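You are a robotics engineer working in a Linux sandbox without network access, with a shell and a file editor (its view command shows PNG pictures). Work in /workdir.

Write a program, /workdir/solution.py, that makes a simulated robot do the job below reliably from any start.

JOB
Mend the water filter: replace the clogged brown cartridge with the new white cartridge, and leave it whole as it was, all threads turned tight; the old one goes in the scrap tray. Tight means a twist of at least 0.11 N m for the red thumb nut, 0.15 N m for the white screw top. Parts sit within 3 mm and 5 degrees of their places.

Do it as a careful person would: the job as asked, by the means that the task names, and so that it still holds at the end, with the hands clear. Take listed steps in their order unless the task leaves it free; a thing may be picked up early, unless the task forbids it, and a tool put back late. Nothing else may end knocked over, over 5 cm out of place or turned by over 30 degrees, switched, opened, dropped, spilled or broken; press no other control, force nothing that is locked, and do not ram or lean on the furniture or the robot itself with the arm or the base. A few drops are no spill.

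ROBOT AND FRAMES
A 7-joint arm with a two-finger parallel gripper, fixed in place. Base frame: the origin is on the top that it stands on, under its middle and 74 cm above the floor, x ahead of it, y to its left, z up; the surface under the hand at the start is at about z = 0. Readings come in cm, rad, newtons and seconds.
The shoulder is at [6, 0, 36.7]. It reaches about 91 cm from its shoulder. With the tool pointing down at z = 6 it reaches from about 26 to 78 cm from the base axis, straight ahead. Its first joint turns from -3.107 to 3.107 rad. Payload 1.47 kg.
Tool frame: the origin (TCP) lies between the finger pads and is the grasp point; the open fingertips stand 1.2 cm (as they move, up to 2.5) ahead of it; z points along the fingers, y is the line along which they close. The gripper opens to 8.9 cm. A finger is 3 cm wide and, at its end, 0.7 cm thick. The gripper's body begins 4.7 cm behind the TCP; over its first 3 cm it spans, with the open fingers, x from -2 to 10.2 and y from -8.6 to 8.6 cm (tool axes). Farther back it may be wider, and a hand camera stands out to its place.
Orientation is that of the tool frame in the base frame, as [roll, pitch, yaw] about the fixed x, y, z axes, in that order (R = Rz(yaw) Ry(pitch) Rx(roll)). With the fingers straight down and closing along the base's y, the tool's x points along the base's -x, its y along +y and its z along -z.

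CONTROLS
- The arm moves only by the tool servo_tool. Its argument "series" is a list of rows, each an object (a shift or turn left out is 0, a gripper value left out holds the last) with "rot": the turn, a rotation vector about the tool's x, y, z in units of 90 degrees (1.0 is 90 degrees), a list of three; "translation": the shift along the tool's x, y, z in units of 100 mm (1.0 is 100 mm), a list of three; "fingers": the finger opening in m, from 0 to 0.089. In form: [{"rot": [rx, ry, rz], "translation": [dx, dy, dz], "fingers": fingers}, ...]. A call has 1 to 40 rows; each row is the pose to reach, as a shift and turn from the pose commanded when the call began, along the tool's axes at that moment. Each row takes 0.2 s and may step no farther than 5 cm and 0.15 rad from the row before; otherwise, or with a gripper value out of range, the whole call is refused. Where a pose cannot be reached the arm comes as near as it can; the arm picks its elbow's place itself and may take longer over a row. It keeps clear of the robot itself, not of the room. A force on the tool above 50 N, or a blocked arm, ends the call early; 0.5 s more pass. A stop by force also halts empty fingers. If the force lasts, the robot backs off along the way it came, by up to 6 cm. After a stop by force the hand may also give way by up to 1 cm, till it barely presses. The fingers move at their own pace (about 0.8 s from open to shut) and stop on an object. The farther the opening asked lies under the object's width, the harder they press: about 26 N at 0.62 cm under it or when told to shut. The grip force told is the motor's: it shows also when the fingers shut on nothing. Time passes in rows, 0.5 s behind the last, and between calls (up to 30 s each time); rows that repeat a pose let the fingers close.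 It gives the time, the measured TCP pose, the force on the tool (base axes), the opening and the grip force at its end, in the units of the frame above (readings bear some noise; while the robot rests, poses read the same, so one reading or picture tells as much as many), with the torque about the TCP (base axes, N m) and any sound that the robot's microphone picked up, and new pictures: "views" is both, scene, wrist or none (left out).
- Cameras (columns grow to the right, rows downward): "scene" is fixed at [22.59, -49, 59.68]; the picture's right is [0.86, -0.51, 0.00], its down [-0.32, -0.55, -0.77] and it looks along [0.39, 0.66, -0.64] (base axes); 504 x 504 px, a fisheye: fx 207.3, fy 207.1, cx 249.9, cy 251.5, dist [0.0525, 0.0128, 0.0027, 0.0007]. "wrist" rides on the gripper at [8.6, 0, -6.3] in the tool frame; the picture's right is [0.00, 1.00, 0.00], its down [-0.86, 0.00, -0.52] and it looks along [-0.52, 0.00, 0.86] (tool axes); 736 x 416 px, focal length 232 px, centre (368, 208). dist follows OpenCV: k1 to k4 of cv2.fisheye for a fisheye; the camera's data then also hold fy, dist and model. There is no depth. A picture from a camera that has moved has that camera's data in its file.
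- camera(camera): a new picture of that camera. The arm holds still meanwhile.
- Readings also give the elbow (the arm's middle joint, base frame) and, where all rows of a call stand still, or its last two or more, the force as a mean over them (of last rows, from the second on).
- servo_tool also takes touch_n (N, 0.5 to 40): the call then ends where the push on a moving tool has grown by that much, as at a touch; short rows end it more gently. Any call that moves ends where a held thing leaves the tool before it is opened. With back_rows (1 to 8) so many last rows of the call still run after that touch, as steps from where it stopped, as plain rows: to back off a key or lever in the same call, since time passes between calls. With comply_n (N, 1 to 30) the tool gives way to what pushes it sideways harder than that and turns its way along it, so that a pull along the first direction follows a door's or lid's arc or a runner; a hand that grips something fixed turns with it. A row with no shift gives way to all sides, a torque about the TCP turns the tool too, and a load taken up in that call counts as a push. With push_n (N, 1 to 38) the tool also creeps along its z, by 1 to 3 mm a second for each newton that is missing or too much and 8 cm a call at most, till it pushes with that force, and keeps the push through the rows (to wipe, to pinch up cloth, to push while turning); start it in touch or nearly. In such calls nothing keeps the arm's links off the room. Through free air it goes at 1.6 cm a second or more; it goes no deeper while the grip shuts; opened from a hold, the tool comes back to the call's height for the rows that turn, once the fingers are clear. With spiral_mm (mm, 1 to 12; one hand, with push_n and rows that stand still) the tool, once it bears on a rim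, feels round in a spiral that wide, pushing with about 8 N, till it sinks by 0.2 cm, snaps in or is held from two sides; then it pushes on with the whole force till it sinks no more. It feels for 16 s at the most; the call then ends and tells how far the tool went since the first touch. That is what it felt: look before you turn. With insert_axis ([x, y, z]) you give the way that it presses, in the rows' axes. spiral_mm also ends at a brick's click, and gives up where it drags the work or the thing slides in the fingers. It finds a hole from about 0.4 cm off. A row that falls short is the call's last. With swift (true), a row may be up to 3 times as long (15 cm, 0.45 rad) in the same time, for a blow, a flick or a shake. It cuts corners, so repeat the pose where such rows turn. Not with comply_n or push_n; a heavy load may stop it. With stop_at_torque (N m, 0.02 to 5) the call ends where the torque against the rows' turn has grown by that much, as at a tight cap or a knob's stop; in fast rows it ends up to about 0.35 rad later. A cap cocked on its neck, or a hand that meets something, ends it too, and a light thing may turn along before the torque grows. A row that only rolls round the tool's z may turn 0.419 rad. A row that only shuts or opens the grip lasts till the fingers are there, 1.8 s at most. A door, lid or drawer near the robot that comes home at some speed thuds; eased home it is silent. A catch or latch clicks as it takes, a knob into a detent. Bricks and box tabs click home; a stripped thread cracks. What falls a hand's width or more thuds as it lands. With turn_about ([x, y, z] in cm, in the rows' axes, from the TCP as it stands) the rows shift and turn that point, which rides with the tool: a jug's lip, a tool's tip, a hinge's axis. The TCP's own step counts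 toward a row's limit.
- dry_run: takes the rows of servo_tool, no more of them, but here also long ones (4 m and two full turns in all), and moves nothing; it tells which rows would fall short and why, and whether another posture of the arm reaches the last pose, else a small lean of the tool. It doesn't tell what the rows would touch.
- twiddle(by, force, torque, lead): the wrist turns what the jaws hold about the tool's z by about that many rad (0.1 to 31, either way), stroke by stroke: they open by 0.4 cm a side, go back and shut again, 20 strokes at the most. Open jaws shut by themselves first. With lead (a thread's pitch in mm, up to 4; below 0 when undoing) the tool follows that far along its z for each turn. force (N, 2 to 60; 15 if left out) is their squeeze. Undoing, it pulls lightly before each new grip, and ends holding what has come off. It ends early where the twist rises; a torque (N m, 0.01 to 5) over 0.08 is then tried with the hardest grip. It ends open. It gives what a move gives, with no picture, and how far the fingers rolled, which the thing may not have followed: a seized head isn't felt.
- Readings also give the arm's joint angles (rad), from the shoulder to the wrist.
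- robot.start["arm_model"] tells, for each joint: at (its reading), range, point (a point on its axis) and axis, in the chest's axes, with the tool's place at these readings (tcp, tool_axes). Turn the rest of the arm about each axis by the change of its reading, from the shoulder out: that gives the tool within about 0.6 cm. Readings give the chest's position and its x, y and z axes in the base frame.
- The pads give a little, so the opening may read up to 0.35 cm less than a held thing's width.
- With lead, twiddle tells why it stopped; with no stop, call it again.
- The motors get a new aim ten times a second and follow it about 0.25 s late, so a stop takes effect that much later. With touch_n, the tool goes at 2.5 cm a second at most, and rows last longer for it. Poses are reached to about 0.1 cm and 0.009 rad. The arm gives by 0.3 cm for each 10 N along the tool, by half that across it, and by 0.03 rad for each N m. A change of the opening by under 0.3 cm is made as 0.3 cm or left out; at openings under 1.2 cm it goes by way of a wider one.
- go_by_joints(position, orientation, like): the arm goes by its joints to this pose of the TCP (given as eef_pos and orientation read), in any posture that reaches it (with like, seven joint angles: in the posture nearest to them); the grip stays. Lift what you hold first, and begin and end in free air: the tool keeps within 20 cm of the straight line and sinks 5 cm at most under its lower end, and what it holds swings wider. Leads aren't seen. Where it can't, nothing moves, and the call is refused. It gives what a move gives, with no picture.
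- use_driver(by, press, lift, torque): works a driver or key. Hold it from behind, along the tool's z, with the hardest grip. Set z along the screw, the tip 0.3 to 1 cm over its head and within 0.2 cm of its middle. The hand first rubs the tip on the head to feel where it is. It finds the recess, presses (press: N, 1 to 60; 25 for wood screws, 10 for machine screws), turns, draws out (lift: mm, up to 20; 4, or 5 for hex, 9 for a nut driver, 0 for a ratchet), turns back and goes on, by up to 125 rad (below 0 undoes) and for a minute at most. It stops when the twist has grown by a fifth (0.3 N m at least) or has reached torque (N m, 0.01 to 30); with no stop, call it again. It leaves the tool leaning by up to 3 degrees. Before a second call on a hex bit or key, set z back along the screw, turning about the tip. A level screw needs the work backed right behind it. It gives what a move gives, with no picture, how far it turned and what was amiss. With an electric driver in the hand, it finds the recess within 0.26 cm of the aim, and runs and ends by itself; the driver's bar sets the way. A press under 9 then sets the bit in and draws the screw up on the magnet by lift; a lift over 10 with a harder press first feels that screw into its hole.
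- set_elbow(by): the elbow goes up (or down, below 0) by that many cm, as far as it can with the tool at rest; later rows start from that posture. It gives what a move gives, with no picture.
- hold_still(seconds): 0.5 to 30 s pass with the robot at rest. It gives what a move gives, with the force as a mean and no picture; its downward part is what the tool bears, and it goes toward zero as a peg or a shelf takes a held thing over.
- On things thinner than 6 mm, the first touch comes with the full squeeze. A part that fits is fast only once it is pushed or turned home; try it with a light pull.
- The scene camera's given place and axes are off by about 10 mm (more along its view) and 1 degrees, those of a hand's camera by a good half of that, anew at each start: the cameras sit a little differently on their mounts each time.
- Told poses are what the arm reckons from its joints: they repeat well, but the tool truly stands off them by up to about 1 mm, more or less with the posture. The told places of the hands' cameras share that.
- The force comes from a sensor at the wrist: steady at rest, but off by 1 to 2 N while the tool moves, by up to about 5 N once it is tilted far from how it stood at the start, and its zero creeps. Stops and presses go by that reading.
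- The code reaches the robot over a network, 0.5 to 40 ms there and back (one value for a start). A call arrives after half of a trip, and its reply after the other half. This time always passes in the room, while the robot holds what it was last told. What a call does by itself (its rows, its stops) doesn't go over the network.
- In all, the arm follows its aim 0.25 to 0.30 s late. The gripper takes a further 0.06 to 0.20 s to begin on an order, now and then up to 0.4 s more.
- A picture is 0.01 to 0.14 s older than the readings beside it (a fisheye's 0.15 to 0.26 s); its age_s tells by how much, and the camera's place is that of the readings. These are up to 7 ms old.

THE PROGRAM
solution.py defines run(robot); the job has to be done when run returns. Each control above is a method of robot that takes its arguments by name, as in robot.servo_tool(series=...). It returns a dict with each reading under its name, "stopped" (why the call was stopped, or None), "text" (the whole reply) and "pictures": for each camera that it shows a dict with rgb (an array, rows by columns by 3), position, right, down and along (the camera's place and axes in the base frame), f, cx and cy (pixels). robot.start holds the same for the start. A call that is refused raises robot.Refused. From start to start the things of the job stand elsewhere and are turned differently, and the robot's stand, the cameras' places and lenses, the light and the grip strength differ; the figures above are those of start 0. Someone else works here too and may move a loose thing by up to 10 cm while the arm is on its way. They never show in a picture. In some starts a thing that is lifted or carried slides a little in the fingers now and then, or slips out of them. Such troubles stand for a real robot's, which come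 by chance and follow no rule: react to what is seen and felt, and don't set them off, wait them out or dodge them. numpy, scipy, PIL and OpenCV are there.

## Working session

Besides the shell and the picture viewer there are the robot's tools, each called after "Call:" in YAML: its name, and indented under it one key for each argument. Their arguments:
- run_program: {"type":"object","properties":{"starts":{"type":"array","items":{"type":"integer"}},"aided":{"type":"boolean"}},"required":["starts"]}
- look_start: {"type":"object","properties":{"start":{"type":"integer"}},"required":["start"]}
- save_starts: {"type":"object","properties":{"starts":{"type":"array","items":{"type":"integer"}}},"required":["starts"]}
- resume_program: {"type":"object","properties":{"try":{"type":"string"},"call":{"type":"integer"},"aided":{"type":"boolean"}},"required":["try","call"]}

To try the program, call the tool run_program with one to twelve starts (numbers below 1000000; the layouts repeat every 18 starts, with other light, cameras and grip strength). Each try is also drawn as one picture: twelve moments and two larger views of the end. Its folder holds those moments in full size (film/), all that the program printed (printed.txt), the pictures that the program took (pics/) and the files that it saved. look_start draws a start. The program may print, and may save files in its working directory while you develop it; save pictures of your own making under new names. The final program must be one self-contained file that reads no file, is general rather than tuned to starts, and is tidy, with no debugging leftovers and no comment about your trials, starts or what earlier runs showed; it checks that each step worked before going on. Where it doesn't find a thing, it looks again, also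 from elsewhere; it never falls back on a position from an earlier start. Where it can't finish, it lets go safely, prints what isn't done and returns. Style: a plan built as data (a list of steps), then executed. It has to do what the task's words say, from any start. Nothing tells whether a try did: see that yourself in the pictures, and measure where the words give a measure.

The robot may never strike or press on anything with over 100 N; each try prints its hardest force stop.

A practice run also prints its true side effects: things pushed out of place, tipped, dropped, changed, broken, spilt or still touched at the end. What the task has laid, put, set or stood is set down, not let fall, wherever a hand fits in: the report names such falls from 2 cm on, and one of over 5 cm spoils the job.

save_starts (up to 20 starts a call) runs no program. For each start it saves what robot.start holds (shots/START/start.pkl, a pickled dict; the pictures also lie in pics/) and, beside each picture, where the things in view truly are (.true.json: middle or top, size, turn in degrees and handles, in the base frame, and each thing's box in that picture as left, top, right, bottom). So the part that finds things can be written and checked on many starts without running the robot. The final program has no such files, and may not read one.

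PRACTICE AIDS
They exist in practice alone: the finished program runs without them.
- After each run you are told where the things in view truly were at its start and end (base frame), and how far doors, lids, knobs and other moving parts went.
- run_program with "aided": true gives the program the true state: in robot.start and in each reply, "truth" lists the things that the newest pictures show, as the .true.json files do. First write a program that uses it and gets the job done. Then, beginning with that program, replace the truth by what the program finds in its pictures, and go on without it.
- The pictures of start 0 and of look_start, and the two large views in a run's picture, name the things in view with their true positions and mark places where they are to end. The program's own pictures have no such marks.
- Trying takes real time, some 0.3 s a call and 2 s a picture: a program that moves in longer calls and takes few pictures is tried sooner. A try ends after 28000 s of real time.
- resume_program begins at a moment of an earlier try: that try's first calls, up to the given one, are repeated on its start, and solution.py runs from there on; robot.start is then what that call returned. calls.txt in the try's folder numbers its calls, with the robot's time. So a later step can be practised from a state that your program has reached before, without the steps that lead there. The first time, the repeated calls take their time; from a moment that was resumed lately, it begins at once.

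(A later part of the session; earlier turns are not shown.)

Call:
run_program:
  starts: [80,81,82,83,84,85,86,87,88,89,90,92]
  aided: true

```text
start 80: the program ran to its end; ended at 1192 s after 372 calls; force stops 0; side effects: none; picture: runs/033_start80/film.png
truly, at the start (base frame, cm): water filter base middle [28.8, 34.6, 8.3], turned 68.0 degrees; new white cartridge middle [31.4, 10.0, 2.8], turned -44.0 degrees; carbon block middle [28.8, 34.6, 8.8], turned 68.0 degrees; pressure plate middle [28.8, 34.6, 10.8], turned 68.0 degrees; filter cover middle [28.8, 34.6, 8.9], turned 68.0 degrees; red thumb nut middle [28.8, 34.6, 12.3], turned 68.0 degrees; white screw top middle [28.8, 34.6, 16.4], turned 68.0 degrees; clogged brown cartridge middle [28.8, 34.6, 4.2], turned 68.0 degrees; filter scrap top [27.4, 55.4, 0.4], turned 83.0 degrees; cartridge board middle [29.3, 11.5, 0.4], turned 75.0 degrees; scrap tray middle [27.4, 55.4, 1.5], turned 83.0 degrees
truly, at the end (base frame, cm): water filter base middle [28.8, 34.6, 8.3], turned 68.0 degrees; new white cartridge middle [28.8, 34.7, 4.2], turned -21.0 degrees; carbon block middle [28.9, 34.7, 8.8], turned 136.0 degrees; pressure plate middle [28.8, 34.7, 10.8], turned 86.0 degrees; filter cover middle [28.9, 34.6, 8.9], turned -167.0 degrees; red thumb nut middle [28.8, 34.6, 12.3], turned 96.0 degrees; white screw top middle [28.8, 34.6, 16.4], turned -48.0 degrees; clogged brown cartridge middle [27.2, 55.0, 2.4], turned 70.0 degrees; scrap tray middle [27.4, 55.4, 1.5], turned 83.0 degrees; cartridge board middle [29.3, 11.5, 0.4], turned 75.0 degrees
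The filter is mended.

start 81: the program ran to its end; ended at 1267 s after 458 calls; force stops 0; side effects: none; picture: runs/033_start81/film.png
truly, at the start (base frame, cm): water filter base middle [17.2, 34.9, 8.3], turned 38.0 degrees; new white cartridge middle [25.7, 11.2, 2.8], turned -125.0 degrees; carbon block middle [17.2, 34.9, 8.8], turned 38.0 degrees; pressure plate middle [17.2, 34.9, 10.8], turned 38.0 degrees; filter cover middle [17.2, 34.9, 8.9], turned 38.0 degrees; white screw top middle [17.2, 34.9, 16.4], turned 38.0 degrees; clogged brown cartridge middle [17.2, 34.9, 4.2], turned 38.0 degrees; filter scrap top [25.4, 64.3, 0.4], turned 93.0 degrees; cartridge board middle [28.8, 14.0, 0.4], turned 100.0 degrees; scrap tray middle [25.4, 64.3, 1.5], turned 93.0 degrees
truly, at the end (base frame, cm): water filter base middle [17.2, 34.9, 8.3], turned 38.0 degrees; new white cartridge middle [17.2, 35.0, 4.2], turned -79.0 degrees; carbon block middle [17.2, 35.0, 8.8], turned 76.0 degrees; pressure plate middle [17.2, 34.9, 10.8], turned 92.0 degrees; filter cover middle [17.2, 34.9, 8.9], turned 38.0 degrees; red thumb nut middle [17.2, 34.9, 12.3], turned -40.0 degrees; white screw top middle [17.2, 34.9, 16.4], turned 123.0 degrees; clogged brown cartridge middle [25.0, 63.9, 2.4], turned 20.0 degrees; filter scrap top [25.4, 64.3, 0.4], turned 93.0 degrees; water filter leaflet middle [-6.3, 48.3, 13.3], turned 89.0 degrees; cartridge board middle [28.8, 14.0, 0.4], turned 100.0 degrees
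The filter is mended.

start 82: the program ran to its end; ended at 1239 s after 394 calls; force stops 0; side effects: none; picture: runs/033_start82/film.png
truly, at the start (base frame, cm): water filter base middle [30.4, -45.7, 8.3], turned -75.0 degrees; new white cartridge middle [22.8, -26.4, 2.8], turned 99.0 degrees; blue spacer middle [30.4, -45.7, 6.7], turned -75.0 degrees; carbon block middle [30.4, -45.7, 8.8], turned -75.0 degrees; pressure plate middle [30.4, -45.7, 10.8], turned -75.0 degrees; filter cover middle [30.4, -45.7, 8.9], turned -75.0 degrees; red thumb nut middle [30.4, -45.7, 12.3], turned -75.0 degrees; white screw top middle [30.4, -45.7, 16.4], turned -75.0 degrees; clogged brown cartridge middle [30.4, -45.7, 4.2], turned -75.0 degrees; filter scrap top [21.6, -67.8, 0.4], turned -108.0 degrees; cartridge board middle [20.7, -24.8, 0.4], turned -93.0 degrees
truly, at the end (base frame, cm): water filter base middle [30.3, -45.7, 8.3], turned -75.0 degrees; new white cartridge middle [30.3, -45.7, 4.2], turned 77.0 degrees; pressure plate middle [30.3, -45.7, 10.8], turned -55.0 degrees; filter cover middle [30.4, -45.7, 8.9], turned -111.0 degrees; red thumb nut middle [30.3, -45.7, 12.3], turned -122.0 degrees; white screw top middle [30.3, -45.7, 16.4], turned -46.0 degrees; clogged brown cartridge middle [22.1, -68.0, 2.4], turned -110.0 degrees; filter scrap top [21.6, -67.8, 0.4], turned -108.0 degrees; water filter leaflet middle [54.7, -36.1, 13.3], turned -92.0 degrees; cartridge board middle [20.7, -24.8, 0.4], turned -93.0 degrees; scrap tray middle [21.6, -67.8, 1.5], turned -108.0 degrees
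take off the pressure plate: the part slipped out of the fingers
The filter is mended.

start 83: the program ran to its end; ended at 1359 s after 500 calls; force stops 0; side effects: none; picture: runs/033_start83/film.png
truly, at the start (base frame, cm): water filter base middle [21.1, 40.7, 8.3], turned 49.0 degrees; new white cartridge middle [30.1, 11.0, 2.8], turned 79.0 degrees; carbon block middle [21.1, 40.7, 8.8], turned 49.0 degrees; pressure plate middle [21.1, 40.7, 10.8], turned 49.0 degrees; filter cover middle [21.1, 40.7, 8.9], turned 49.0 degrees; red thumb nut middle [21.1, 40.7, 12.3], turned 49.0 degrees; white screw top middle [21.1, 40.7, 16.4], turned 49.0 degrees; clogged brown cartridge middle [21.1, 40.7, 4.2], turned 49.0 degrees; filter scrap top [25.2, 62.5, 0.4], turned 105.0 degrees; cartridge board middle [29.4, 14.8, 0.4], turned 90.0 degrees; water filter leaflet middle [-3.9, 43.8, 13.3], turned 96.0 degrees
truly, at the end (base frame, cm): water filter base middle [21.0, 40.5, 8.3], turned 43.0 degrees; new white cartridge middle [21.0, 40.4, 4.2], turned 128.0 degrees; pressure plate middle [21.0, 40.6, 10.8], turned 8.0 degrees; filter cover middle [21.1, 40.5, 8.9], turned 44.0 degrees; white screw top middle [21.0, 40.5, 16.4], turned -88.0 degrees; clogged brown cartridge middle [25.2, 62.9, 2.4], turned 68.0 degrees; filter scrap top [25.2, 62.5, 0.4], turned 105.0 degrees; water filter leaflet middle [-3.9, 43.8, 13.3], turned 96.0 degrees; scrap tray middle [25.2, 62.5, 1.5], turned 105.0 degrees; cartridge board middle [29.4, 14.8, 0.4], turned 90.0 degrees
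The filter is mended.

start 84: the program ran to its end; ended at 1219 s after 423 calls; force stops 0; side effects: none; picture: runs/033_start84/film.png
truly, at the start (base frame, cm): water filter base middle [15.6, 36.6, 8.3], turned 64.0 degrees; new white cartridge middle [28.5, 11.0, 2.8], turned 134.0 degrees; carbon block middle [15.6, 36.6, 8.8], turned 64.0 degrees; pressure plate middle [15.6, 36.6, 10.8], turned 64.0 degrees; filter cover middle [15.6, 36.6, 8.9], turned 64.0 degrees; red thumb nut middle [15.6, 36.6, 12.3], turned 64.0 degrees; white screw top middle [15.6, 36.6, 16.4], turned 64.0 degrees; clogged brown cartridge middle [15.6, 36.6, 4.2], turned 64.0 degrees; filter scrap top [30.5, 59.5, 0.4], turned 91.0 degrees; cartridge board middle [27.8, 15.5, 0.4], turned 86.0 degrees; scrap tray middle [30.5, 59.5, 1.5], turned 91.0 degrees
truly, at the end (base frame, cm): water filter base middle [15.6, 36.5, 8.3], turned 64.0 degrees; new white cartridge middle [15.7, 36.5, 4.2], turned 39.0 degrees; carbon block middle [15.6, 36.5, 8.8], turned -6.0 degrees; pressure plate middle [15.7, 36.4, 10.8], turned 29.0 degrees; filter cover middle [15.6, 36.5, 8.9], turned 64.0 degrees; red thumb nut middle [15.6, 36.5, 12.3], turned -127.0 degrees; white screw top middle [15.6, 36.5, 16.4], turned 103.0 degrees; clogged brown cartridge middle [30.0, 59.1, 2.4], turned -26.0 degrees; filter scrap top [30.5, 59.5, 0.4], turned 91.0 degrees; water filter leaflet middle [-7.3, 57.3, 13.3], turned 101.0 degrees; cartridge board middle [27.8, 15.5, 0.4], turned 86.0 degrees; scrap tray middle [30.5, 59.5, 1.5], turned 91.0 degrees
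The filter is mended.

start 85: the program ran to its end; ended at 1812 s after 936 calls; force stops 0; side effects: filter cover on the floor; picture: runs/033_start85/film.png
truly, at the start (base frame, cm): water filter base middle [30.0, -47.7, 8.3], turned 70.0 degrees; new white cartridge middle [30.7, -71.0, 2.8], turned -103.0 degrees; blue spacer middle [30.0, -47.7, 6.7], turned 70.0 degrees; carbon block middle [30.0, -47.7, 8.8], turned 70.0 degrees; pressure plate middle [30.0, -47.7, 10.8], turned 70.0 degrees; filter cover middle [30.0, -47.7, 8.9], turned 70.0 degrees; red thumb nut middle [30.0, -47.7, 12.3], turned 70.0 degrees; white screw top middle [30.0, -47.7, 16.4], turned 70.0 degrees; clogged brown cartridge middle [30.0, -47.7, 4.2], turned 70.0 degrees; filter scrap top [29.9, -19.2, 0.4], turned 111.0 degrees; scrap tray middle [29.9, -19.2, 1.5], turned 111.0 degrees; napkin middle [26.5, 3.8, 1.7], its own corners [[27.2, 0.6, 0.1], [18.5, 3.4, 0.1], [26.0, -3.7, 2.7], [38.4, -1.4, 0.2]], 25% lying open
truly, at the end (base frame, cm): water filter base middle [30.0, -47.7, 8.3], turned 70.0 degrees; new white cartridge middle [30.1, -47.7, 4.2], turned -157.0 degrees; pressure plate middle [30.1, -47.7, 10.8], turned 159.0 degrees; filter cover middle [36.0, 94.8, -70.4], turned -24.0 degrees; red thumb nut middle [30.0, -47.7, 12.3], turned 96.0 degrees; white screw top middle [44.1, -37.0, 0.9], turned 121.0 degrees; clogged brown cartridge middle [29.4, -19.1, 2.4], turned 83.0 degrees; filter scrap top [28.5, -19.3, 0.4], turned 108.0 degrees; scrap tray middle [28.5, -19.3, 1.5], turned 108.0 degrees; napkin middle [26.6, 4.0, 1.6], its own corners [[27.2, 0.6, 0.1], [18.5, 3.4, 0.1], [26.1, -3.7, 2.7], [38.1, 0.7, 0.1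]], 26% lying open
put the brown cartridge in the scrap tray: the part slipped out of the fingers
fit the cover: the part slipped out of the fingers
fit the cover: the cover was not found
fit the cover: the cover was not found
fit the cover: the cover was not found
fit the cover: the cover was not found
fit the cover: the cover was not found
Not done: fit the cover; screw the top tight; lift the hand clear.

start 86: the program ran to its end; ended at 1267 s after 416 calls; force stops 0; side effects: none; picture: runs/033_start86/film.png
truly, at the start (base frame, cm): water filter base middle [26.5, 34.4, 8.3], turned 81.0 degrees; new white cartridge middle [32.8, 18.4, 2.8], turned 158.0 degrees; carbon block middle [26.5, 34.4, 8.8], turned 81.0 degrees; pressure plate middle [26.5, 34.4, 10.8], turned 81.0 degrees; filter cover middle [26.5, 34.4, 8.9], turned 81.0 degrees; red thumb nut middle [26.5, 34.4, 12.3], turned 81.0 degrees; white screw top middle [26.5, 34.4, 16.4], turned 81.0 degrees; clogged brown cartridge middle [26.5, 34.4, 4.2], turned 81.0 degrees; filter scrap top [25.6, 58.0, 0.4], turned 78.0 degrees; cartridge board middle [28.5, 15.7, 0.4], turned 90.0 degrees; yellow t-shirt middle [24.0, -16.7, 3.6], its own corners (two of the hem, then the upper outer ends) [[30.9, -17.3, 0.1], [24.6, -16.2, 0.1], [18.3, -10.6, 1.2], [29.9, -22.3, 0.4]], the middle of its top edge [15.5, -16.4, 0.2], 17% lying open
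truly, at the end (base frame, cm): water filter base middle [26.5, 34.4, 8.3], turned 81.0 degrees; new white cartridge middle [26.5, 34.5, 4.2], turned 114.0 degrees; carbon block middle [26.5, 34.5, 8.8], turned 100.0 degrees; pressure plate middle [26.6, 34.5, 10.8], turned 64.0 degrees; filter cover middle [26.6, 34.5, 8.9], turned 150.0 degrees; red thumb nut middle [26.5, 34.4, 12.3], turned 98.0 degrees; white screw top middle [26.5, 34.4, 16.4], turned 27.0 degrees; clogged brown cartridge middle [26.0, 58.1, 2.4], turned -44.0 degrees; filter scrap top [25.6, 58.0, 0.4], turned 78.0 degrees; cartridge board middle [28.5, 15.7, 0.4], turned 90.0 degrees; scrap tray middle [25.6, 58.0, 1.5], turned 78.0 degrees; water filter leaflet middle [-7.7, 49.5, 13.3], turned 103.0 degrees
fit the spacer: the blue spacer was not gripped
The filter is mended.

start 87: the program ran to its end; ended at 1202 s after 390 calls; force stops 0; side effects: none; picture: runs/033_start87/film.png
truly, at the start (base frame, cm): water filter base middle [30.5, -44.4, 8.3], turned -136.0 degrees; new white cartridge middle [23.1, -25.1, 2.8], turned -133.0 degrees; blue spacer middle [30.5, -44.4, 6.7], turned -136.0 degrees; carbon block middle [30.5, -44.4, 8.8], turned -136.0 degrees; pressure plate middle [30.5, -44.4, 10.8], turned -136.0 degrees; filter cover middle [30.5, -44.4, 8.9], turned -136.0 degrees; white screw top middle [30.5, -44.4, 16.4], turned -136.0 degrees; clogged brown cartridge middle [30.5, -44.4, 4.2], turned -136.0 degrees; filter scrap top [22.0, -66.6, 0.4], turned -78.0 degrees; water filter leaflet middle [54.4, -41.7, 13.3], turned -88.0 degrees
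truly, at the end (base frame, cm): water filter base middle [30.5, -44.3, 8.3], turned -136.0 degrees; new white cartridge middle [30.6, -44.3, 4.2], turned -167.0 degrees; pressure plate middle [30.6, -44.4, 10.8], turned -117.0 degrees; filter cover middle [30.5, -44.4, 8.9], turned -136.0 degrees; red thumb nut middle [30.5, -44.3, 12.3], turned 12.0 degrees; white screw top middle [30.5, -44.3, 16.4], turned -153.0 degrees; clogged brown cartridge middle [21.8, -66.9, 2.4], turned -45.0 degrees; filter scrap top [22.0, -66.6, 0.4], turned -78.0 degrees; water filter leaflet middle [54.4, -41.7, 13.3], turned -88.0 degrees; cartridge board middle [20.2, -24.5, 0.4], turned -103.0 degrees; scrap tray middle [22.0, -66.6, 1.5], turned -78.0 degrees
The filter is mended.

start 88: the program ran to its end; ended at 1304 s after 434 calls; force stops 0; side effects: none; picture: runs/033_start88/film.png
truly, at the start (base frame, cm): water filter base middle [35.0, -38.4, 8.3], turned -81.0 degrees; new white cartridge middle [20.5, -18.2, 2.8], turned 87.0 degrees; blue spacer middle [35.0, -38.4, 6.7], turned -81.0 degrees; carbon block middle [35.0, -38.4, 8.8], turned -81.0 degrees; pressure plate middle [35.0, -38.4, 10.8], turned -81.0 degrees; filter cover middle [35.0, -38.4, 8.9], turned -81.0 degrees; red thumb nut middle [35.0, -38.4, 12.3], turned -81.0 degrees; white screw top middle [35.0, -38.4, 16.4], turned -81.0 degrees; clogged brown cartridge middle [35.0, -38.4, 4.2], turned -81.0 degrees; filter scrap top [20.0, -59.6, 0.4], turned -121.0 degrees; scrap tray middle [20.0, -59.6, 1.5], turned -121.0 degrees
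truly, at the end (base frame, cm): water filter base middle [34.9, -38.4, 8.3], turned -85.0 degrees; new white cartridge middle [34.9, -38.5, 4.2], turned 91.0 degrees; pressure plate middle [34.9, -38.4, 10.8], turned -84.0 degrees; filter cover middle [35.0, -38.4, 8.9], turned -85.0 degrees; red thumb nut middle [34.9, -38.4, 12.3], turned 25.0 degrees; white screw top middle [34.9, -38.4, 16.4], turned -1.0 degrees; clogged brown cartridge middle [19.9, -60.0, 2.4], turned -154.0 degrees; filter scrap top [20.0, -59.6, 0.4], turned -121.0 degrees; water filter leaflet middle [55.6, -34.9, 13.3], turned -89.0 degrees; scrap tray middle [20.0, -59.6, 1.5], turned -121.0 degrees; cartridge board middle [20.0, -15.6, 0.4], turned -82.0 degrees
The filter is mended.

start 89: the program ran to its end; ended at 1281 s after 464 calls; force stops 0; side effects: none; picture: runs/033_start89/film.png
truly, at the start (base frame, cm): water filter base middle [35.7, -35.0, 8.3], turned 41.0 degrees; new white cartridge middle [33.2, -55.4, 2.8], turned 132.0 degrees; carbon block middle [35.7, -35.0, 8.8], turned 41.0 degrees; pressure plate middle [35.7, -35.0, 10.8], turned 41.0 degrees; filter cover middle [35.7, -35.0, 8.9], turned 41.0 degrees; red thumb nut middle [35.7, -35.0, 12.3], turned 41.0 degrees; white screw top middle [35.7, -35.0, 16.4], turned 41.0 degrees; clogged brown cartridge middle [35.7, -35.0, 4.2], turned 41.0 degrees; filter scrap top [33.4, -14.9, 0.4], turned 93.0 degrees; scrap tray middle [33.4, -14.9, 1.5], turned 93.0 degrees
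truly, at the end (base frame, cm): water filter base middle [35.7, -35.0, 8.3], turned 41.0 degrees; new white cartridge middle [35.7, -35.0, 4.2], turned 75.0 degrees; carbon block middle [35.7, -35.0, 8.8], turned 93.0 degrees; pressure plate middle [35.7, -35.0, 10.8], turned 77.0 degrees; filter cover middle [35.7, -35.0, 8.9], turned 59.0 degrees; red thumb nut middle [35.7, -35.0, 12.3], turned 19.0 degrees; white screw top middle [35.7, -35.0, 16.4], turned -171.0 degrees; clogged brown cartridge middle [33.0, -15.0, 2.4], turned 132.0 degrees; filter scrap top [33.4, -14.9, 0.4], turned 93.0 degrees; water filter leaflet middle [6.2, -37.2, 13.3], turned 92.0 degrees; scrap tray middle [33.4, -14.9, 1.5], turned 93.0 degrees; cartridge board middle [35.3, -60.0, 0.4], turned 87.0 degrees
fit the spacer: the blue spacer was not gripped
The filter is mended.

start 90: the program ran to its end; ended at 1248 s after 417 calls; force stops 0; side effects: none; picture: runs/033_start90/film.png
truly, at the start (base frame, cm): water filter base middle [25.7, -40.6, 8.3], turned -84.0 degrees; new white cartridge middle [22.5, -14.0, 2.8], turned -95.0 degrees; blue spacer middle [25.7, -40.6, 6.7], turned -84.0 degrees; carbon block middle [25.7, -40.6, 8.8], turned -84.0 degrees; pressure plate middle [25.7, -40.6, 10.8], turned -84.0 degrees; filter cover middle [25.7, -40.6, 8.9], turned -84.0 degrees; red thumb nut middle [25.7, -40.6, 12.3], turned -84.0 degrees; white screw top middle [25.7, -40.6, 16.4], turned -84.0 degrees; clogged brown cartridge middle [25.7, -40.6, 4.2], turned -84.0 degrees; filter scrap top [25.1, -65.1, 0.4], turned -119.0 degrees
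truly, at the end (base frame, cm): water filter base middle [25.6, -40.6, 8.3], turned -84.0 degrees; new white cartridge middle [25.6, -40.6, 4.2], turned 94.0 degrees; pressure plate middle [25.7, -40.6, 10.8], turned -84.0 degrees; filter cover middle [25.7, -40.6, 8.9], turned -102.0 degrees; red thumb nut middle [25.6, -40.6, 12.3], turned -113.0 degrees; white screw top middle [25.6, -40.6, 16.4], turned 2.0 degrees; clogged brown cartridge middle [25.1, -65.1, 2.4], turned -101.0 degrees; filter scrap top [25.1, -65.1, 0.4], turned -119.0 degrees; water filter leaflet middle [49.3, -31.3, 13.3], turned -101.0 degrees; scrap tray middle [25.1, -65.1, 1.5], turned -119.0 degrees; cartridge board middle [23.4, -14.8, 0.4], turned -90.0 degrees
fit the spacer: the blue spacer was not gripped
The filter is mended.

start 92: the program ran to its end; ended at 1221 s after 386 calls; force stops 0; side effects: none; picture: runs/033_start92/film.png
truly, at the start (base frame, cm): water filter base middle [34.0, -40.7, 8.3], turned -94.0 degrees; new white cartridge middle [24.0, -11.0, 2.6], turned 30.0 degrees; carbon block middle [34.0, -40.7, 8.8], turned -94.0 degrees; pressure plate middle [34.0, -40.7, 10.8], turned -94.0 degrees; filter cover middle [34.0, -40.7, 8.9], turned -94.0 degrees; white screw top middle [34.0, -40.7, 16.4], turned -94.0 degrees; clogged brown cartridge middle [34.0, -40.7, 4.2], turned -94.0 degrees; filter scrap top [21.4, -65.1, 0.4], turned -101.0 degrees; water filter leaflet middle [55.1, -29.0, 13.3], turned -93.0 degrees; cartridge board middle [21.9, -16.3, 0.4], turned -91.0 degrees; scrap tray middle [21.4, -65.1, 1.5], turned -101.0 degrees
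truly, at the end (base frame, cm): water filter base middle [34.0, -40.7, 8.3], turned -95.0 degrees; new white cartridge middle [33.9, -40.8, 4.2], turned -131.0 degrees; carbon block middle [34.0, -40.8, 8.8], turned -166.0 degrees; pressure plate middle [34.0, -40.8, 10.8], turned -166.0 degrees; filter cover middle [33.9, -40.8, 8.9], turned -77.0 degrees; white screw top middle [34.0, -40.7, 16.4], turned 35.0 degrees; clogged brown cartridge middle [21.0, -65.0, 2.4], turned -95.0 degrees; filter scrap top [21.4, -65.1, 0.4], turned -101.0 degrees; water filter leaflet middle [55.1, -29.0, 13.3], turned -93.0 degrees; scrap tray middle [21.4, -65.1, 1.5], turned -101.0 degrees; cartridge board middle [21.9, -16.3, 0.4], turned -92.0 degrees
The filter is mended.
```

```bash
cd /workdir && c() { cut -c1-175 | sed 's/joints allow a turn about the tool.s z of: [^]]*]\?//'; }; awk '/== take off the cover/{f=1} /== unscrew the thumb/{f=0} f' runs/033_start85/log.txt | c | tail -14; awk '/== fit the cover/{f=1} f{print} /TROUBLE/&&f{exit}' runs/033_start85/log.txt | c;  awk '/== put the brown/{f=1} /== fit the white/{f=0} f' runs/033_start85/log.txt | c | head -60
```

```text
   #74 servo t=254.5 p=[ 30.01 -47.8   13.19] F=[ 1.3 -0.8 -0.5] w=8.84 g=0.0  touch 
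   #75 servo t=256.1 p=[ 30.02 -47.8   13.19] F=[ 1.3 -0.8 -0.6] w=7.16 g=16.9   
   #76 servo t=263.3 p=[ 29.93 -47.84  29.63] F=[ 0.8 -1.  -1.3] w=7.16 g=17.0  touch 
   #77 go_by t=265.4 p=[ 50.04 -20.99  29.02] F=[ 0.7 -1.3 -2.2] w=7.16 g=16.6 q=[-0.45  0.1   0.    2.03  0.    1.02 -1.08] 
   #78 servo t=266.8 p=[ 50.   -21.02  17.  ] F=[ 0.9 -1.  -2.1] w=7.16 g=16.7   
 approach [ 50. -21.  11.] head=0.63 [] cpu0.1
   #79 pic21 t=267.5
 find_hold cover dev=[ 0.03 -0.02  0.02] pitch=-0.1 was=[0. 0. 0.] 0.0 mytilt=0.1 err=[ 0.07 -0.11 -0.05] tilt=0 [0.98, 0.98, 0.98, 0.98] cpu0.4
   #80 servo t=268.6 p=[ 50.05 -20.98  16.96] F=[ 1.  -1.  -1.7] w=7.16 g=16.8   
   #81 servo t=271.3 p=[ 49.99 -21.    11.71] F=[ 0.7 -0.9 -1.6] w=7.16 g=16.7  touch 
   #82 servo t=273.4 p=[ 50.04 -20.98  10.98] F=[ 0.7 -0.9 -0.5] w=7.16 g=16.5  touch  stopped in row 8: the force on
 lower [ 50.03 -21.02   0.  ] exp=0.00 -> -0.0019098458006769903 [] cpu0.0
   #83 servo t=274.6 p=[ 50.04 -20.98  10.98] F=[ 0.9 -1.  -0.6] w=8.88 g=0.1   
   #84 servo t=275.7 p=[ 49.95 -21.02  18.02] F=[ 0.9 -1.1 -0.6] w=8.88 g=0.1   
== fit the cover
   #373 servo t=1075.5 p=[ 29.87 -47.82  21.42] F=[-0.3 -1.5 -1.3] w=8.88 g=0.0   
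   #374 go_by t=1077.7 p=[ 48.95 -24.56  24.6 ] F=[-0.5 -1.4 -1.1] w=8.88 g=0.0 q=[-0.67  0.18  0.16  2.07 -0.04  0.9   1.4 ] 
 approach [ 48.93 -24.56  24.58] head=-1.88 [] cpu0.3
   #375 pic69 t=1078.5
 sight cover True [ 50.04 -20.99   6.65] mytilt=0.0 err=[-0.06 -0.09 -0.05] tilt=0 [0.95] cpu0.4
   #376 go_by t=1080.4 p=[ 49.73 -22.72  21.25] F=[-0.3 -1.6 -1.2] w=8.88 g=0.0 q=[-0.57  0.23  0.09  2.11 -0.02  0.81  0.47] 
   #377 go_by t=1082.1 p=[ 50.04 -21.05  18.  ] F=[-0.2 -1.6 -1. ] w=8.88 g=0.1 q=[-0.4   0.27 -0.05  2.15  0.02  0.71 -0.46] 
 approach [ 50.04 -20.99  11.  ] head=0.00 [] cpu0.1
   #378 servo t=1085.5 p=[ 50.07 -21.03  11.02] F=[-0.1 -1.5 -1. ] w=8.88 g=0.0  touch 
   #379 servo t=1087.1 p=[ 50.09 -21.02  11.02] F=[-0.1 -1.7 -0.8] w=7.16 g=16.5   
   #380 servo t=1087.8 p=[ 50.05 -21.01  11.58] F=[-0.2 -1.6 -2.2] w=7.16 g=15.8   
   #381 servo t=1089.5 p=[ 50.01 -21.04  18.02] F=[-0.1 -1.5 -1.2] w=6.52 g=0.0    stopped in row 5: the held thing l
!! TROUBLE the part slipped out of the fingers
== put the brown cartridge in the scrap tray
   #213 servo t=657.5 p=[ 38.23 -33.05   9.86] F=[-0.2 -1.1 -0.9] w=7.2 g=0.0   
   #214 servo t=659.2 p=[ 38.23 -32.97  18.88] F=[ 0.  -1.4 -1.1] w=7.16 g=0.0   
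   #215 go_by t=660.5 p=[ 30.19 -47.72  23.18] F=[ 0.  -1.  -0.9] w=7.2 g=0.1 q=[-0.7   0.51 -0.19  1.71 -0.55  1.25 -0.94] 
 approach [ 30.23 -47.72   6.8 ] head=0.31 [] cpu0.6
   #216 pic44 t=661.3
 find_base [ 30.08 -47.72   0.  ] err=[-0.02 -0.02  0.  ] tilt=0 [0.75] cpu0.0
   #217 servo t=662.0 p=[ 30.25 -47.73  23.17] F=[-0.3 -0.9 -0.9] w=7.2 g=0.1   
   #218 servo t=669.1 p=[ 30.24 -47.74   6.75] F=[-0.1 -1.3 -0.6] w=7.2 g=0.1  touch 
   #219 servo t=670.7 p=[ 30.25 -47.76   6.76] F=[-0.3 -1.3 -0.7] w=4.92 g=16.1   
   #220 servo t=672.6 p=[ 30.26 -47.74  10.4 ] F=[ 0.1 -1.2 -1. ] w=4.44 g=0.1  touch  stopped in row 7: the held thi
!! TROUBLE the part slipped out of the fingers
   #221 servo t=673.7 p=[ 30.26 -47.73  10.39] F=[ 0.1 -1.  -1. ] w=7.24 g=0.0   
   #222 servo t=675.3 p=[ 30.21 -47.67  23.22] F=[ 0.3 -0.9 -1.2] w=7.24 g=0.0   
   #223 go_by t=676.5 p=[ 30.23 -47.7   23.21] F=[ 0.3 -1.  -0.9] w=7.24 g=0.0 q=[-0.68  0.51 -0.21  1.71 -0.54  1.24 -0.94] 
 approach [ 30.23 -47.72   6.8 ] head=0.31 [] cpu0.5
   #224 pic45 t=677.2
 find_base [ 30.08 -47.73   0.  ] err=[-0.02 -0.03  0.  ] tilt=0 [0.62] cpu0.0
   #225 servo t=678.0 p=[ 30.23 -47.7   23.21] F=[ 0.3 -1.  -0.9] w=7.24 g=0.0   
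 height_on_rod brown cartridge 2.162134834010936 seat=2.2 true=(array([ 30.2, -47.8,   4.2]), 0) [0.9, 0.9, 0.91] cpu0.1
   #226 servo t=678.8 p=[ 30.23 -47.7   23.21] F=[ 0.3 -0.9 -0.9] w=7.24 g=0.1   
   #227 go_by t=680.1 p=[ 30.23 -47.7   23.21] F=[ 0.1 -0.8 -0.9] w=7.24 g=0.0 q=[-0.68  0.51 -0.21  1.71 -0.54  1.24 -0.94] 
 approach [ 30.23 -47.72   6.8 ] head=0.31 [] cpu0.5
   #228 pic46 t=680.8
 find_base [ 30.07 -47.74   0.  ] err=[-0.03 -0.04  0.  ] tilt=0 [0.79] cpu0.0
   #229 servo t=681.6 p=[ 30.23 -47.7   23.21] F=[ 0.2 -0.8 -0.9] w=7.24 g=0.0   
   #230 servo t=688.6 p=[ 30.24 -47.79   6.79] F=[ 0.1 -1.1 -1.1] w=7.24 g=0.0  touch 
   #231 servo t=690.2 p=[ 30.22 -47.7    6.78] F=[ 0.2 -1.1 -1. ] w=4.88 g=16.5   
   #232 servo t=697.3 p=[ 30.24 -47.7   23.25] F=[ 0.1 -1.3 -1.2] w=4.88 g=16.4  touch 
   #233 go_by t=699.2 p=[ 29.18 -18.83  22.56] F=[ 0.3 -0.9 -1.1] w=4.88 g=16.5 q=[-0.32 -0.12  0.01  2.53 -0.56  1.21 -0.61] 
   #234 servo t=700.1 p=[ 29.17 -18.89  16.5 ] F=[ 0.6 -0.8 -1.4] w=4.88 g=16.6   
 approach [ 29.19 -18.86   5.  ] head=0.63 [] cpu0.1
   #235 pic47 t=700.8
 find_hold brown cartridge dev=[ 0.08 -0.    0.01] pitch=-0.0 was=[-0.  0.  0.] -0.0 mytilt=0.0 err=[ 0.03 -0.08  0.04] tilt=0 [0.75, 0.74, 0.76, 0.75] cpu0.4
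 sight_tray True [ 30. -19.   0.] err=[0.1 0.2 0. ] tilt=0 [] cpu0.0
   #236 servo t=706.2 p=[ 30.12 -18.93   5.61] F=[ 0.4 -1.1 -1.3] w=4.88 g=16.7  touch 
   #237 servo t=707.9 p=[ 30.15 -18.95   5.03] F=[ 0.  -1.  -0.7] w=4.88 g=16.2  touch  stopped in row 6: the force o
 lower [ 30.  -19.    0.4] exp=0.40 -> 0.4448448165689438 [] cpu0.0
   #238 servo t=709.1 p=[ 30.16 -18.95   5.03] F=[ 0.  -1.1 -1. ] w=7.2 g=0.1   
   #239 servo t=710.2 p=[ 30.12 -18.91  12.05] F=[ 0.5 -0.8 -0.8] w=7.24 g=0.0   
   #240 servo t=711.1 p=[ 30.13 -18.87  16.54] F=[-0.3 -0.8 -0.9] w=7.2 g=0.1   
   #241 pic48 t=711.8
 sight_tray True [ 30. -19.   0.] err=[0.1 0.2 0. ] tilt=0 [] cpu0.0
```

```bash
cd /workdir; ls; ls runs | tail -15; wc -l src/*.py; grep -n "TROUBLE" runs/033_start85/log.txt
```

```text
build.sh
cal.pkl
cling.pkl
dev.py
devlog.py
e1.py
e10.py
e2.py
e3.py
e4.py
e5.py
e6.py
e7.py
e8.py
e9.py
ed.py
geo.py
hsv.pkl
lg.sh
lib0.py
multi.py
pics
pv.py
runs
sheet.py
shots
solution.py
src
src_028
st1.py
st2.py
st3.py
st4.py
st5.py
st6.py
start0
t1.py
t10.py
t11.py
t12.py
t13.py
t14.py
t15.py
t16.py
t17.py
t18.py
t19.py
t2.py
t20.py
t21.py
t22.py
t3.py
t4.py
t5.py
t6.py
t7.py
t8.py
t9.py
v
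x1.py
x2.py
x3.py
x4.py
x5.py
x6.py
x7.py
x_head.py
032_start77
032_start78
032_start79
033_start80
033_start81
033_start82
033_start83
033_start84
033_start85
033_start86
033_start87
033_start88
033_start89
033_start90
033_start92
   18 src/a_head.py
   98 src/b_geom.py
   73 src/c_kin.py
  104 src/d_things.py
  188 src/e_view.py
  119 src/f_table.py
  236 src/g_arm.py
  256 src/h_eyes.py
  444 src/i_job.py
 1536 total
298:!! TROUBLE the part slipped out of the fingers
529:!! TROUBLE the part slipped out of the fingers
690:!! TROUBLE the cover was not found
803:!! TROUBLE the cover was not found
963:!! TROUBLE the cover was not found
1112:!! TROUBLE the cover was not found
1237:!! TROUBLE the cover was not found
```

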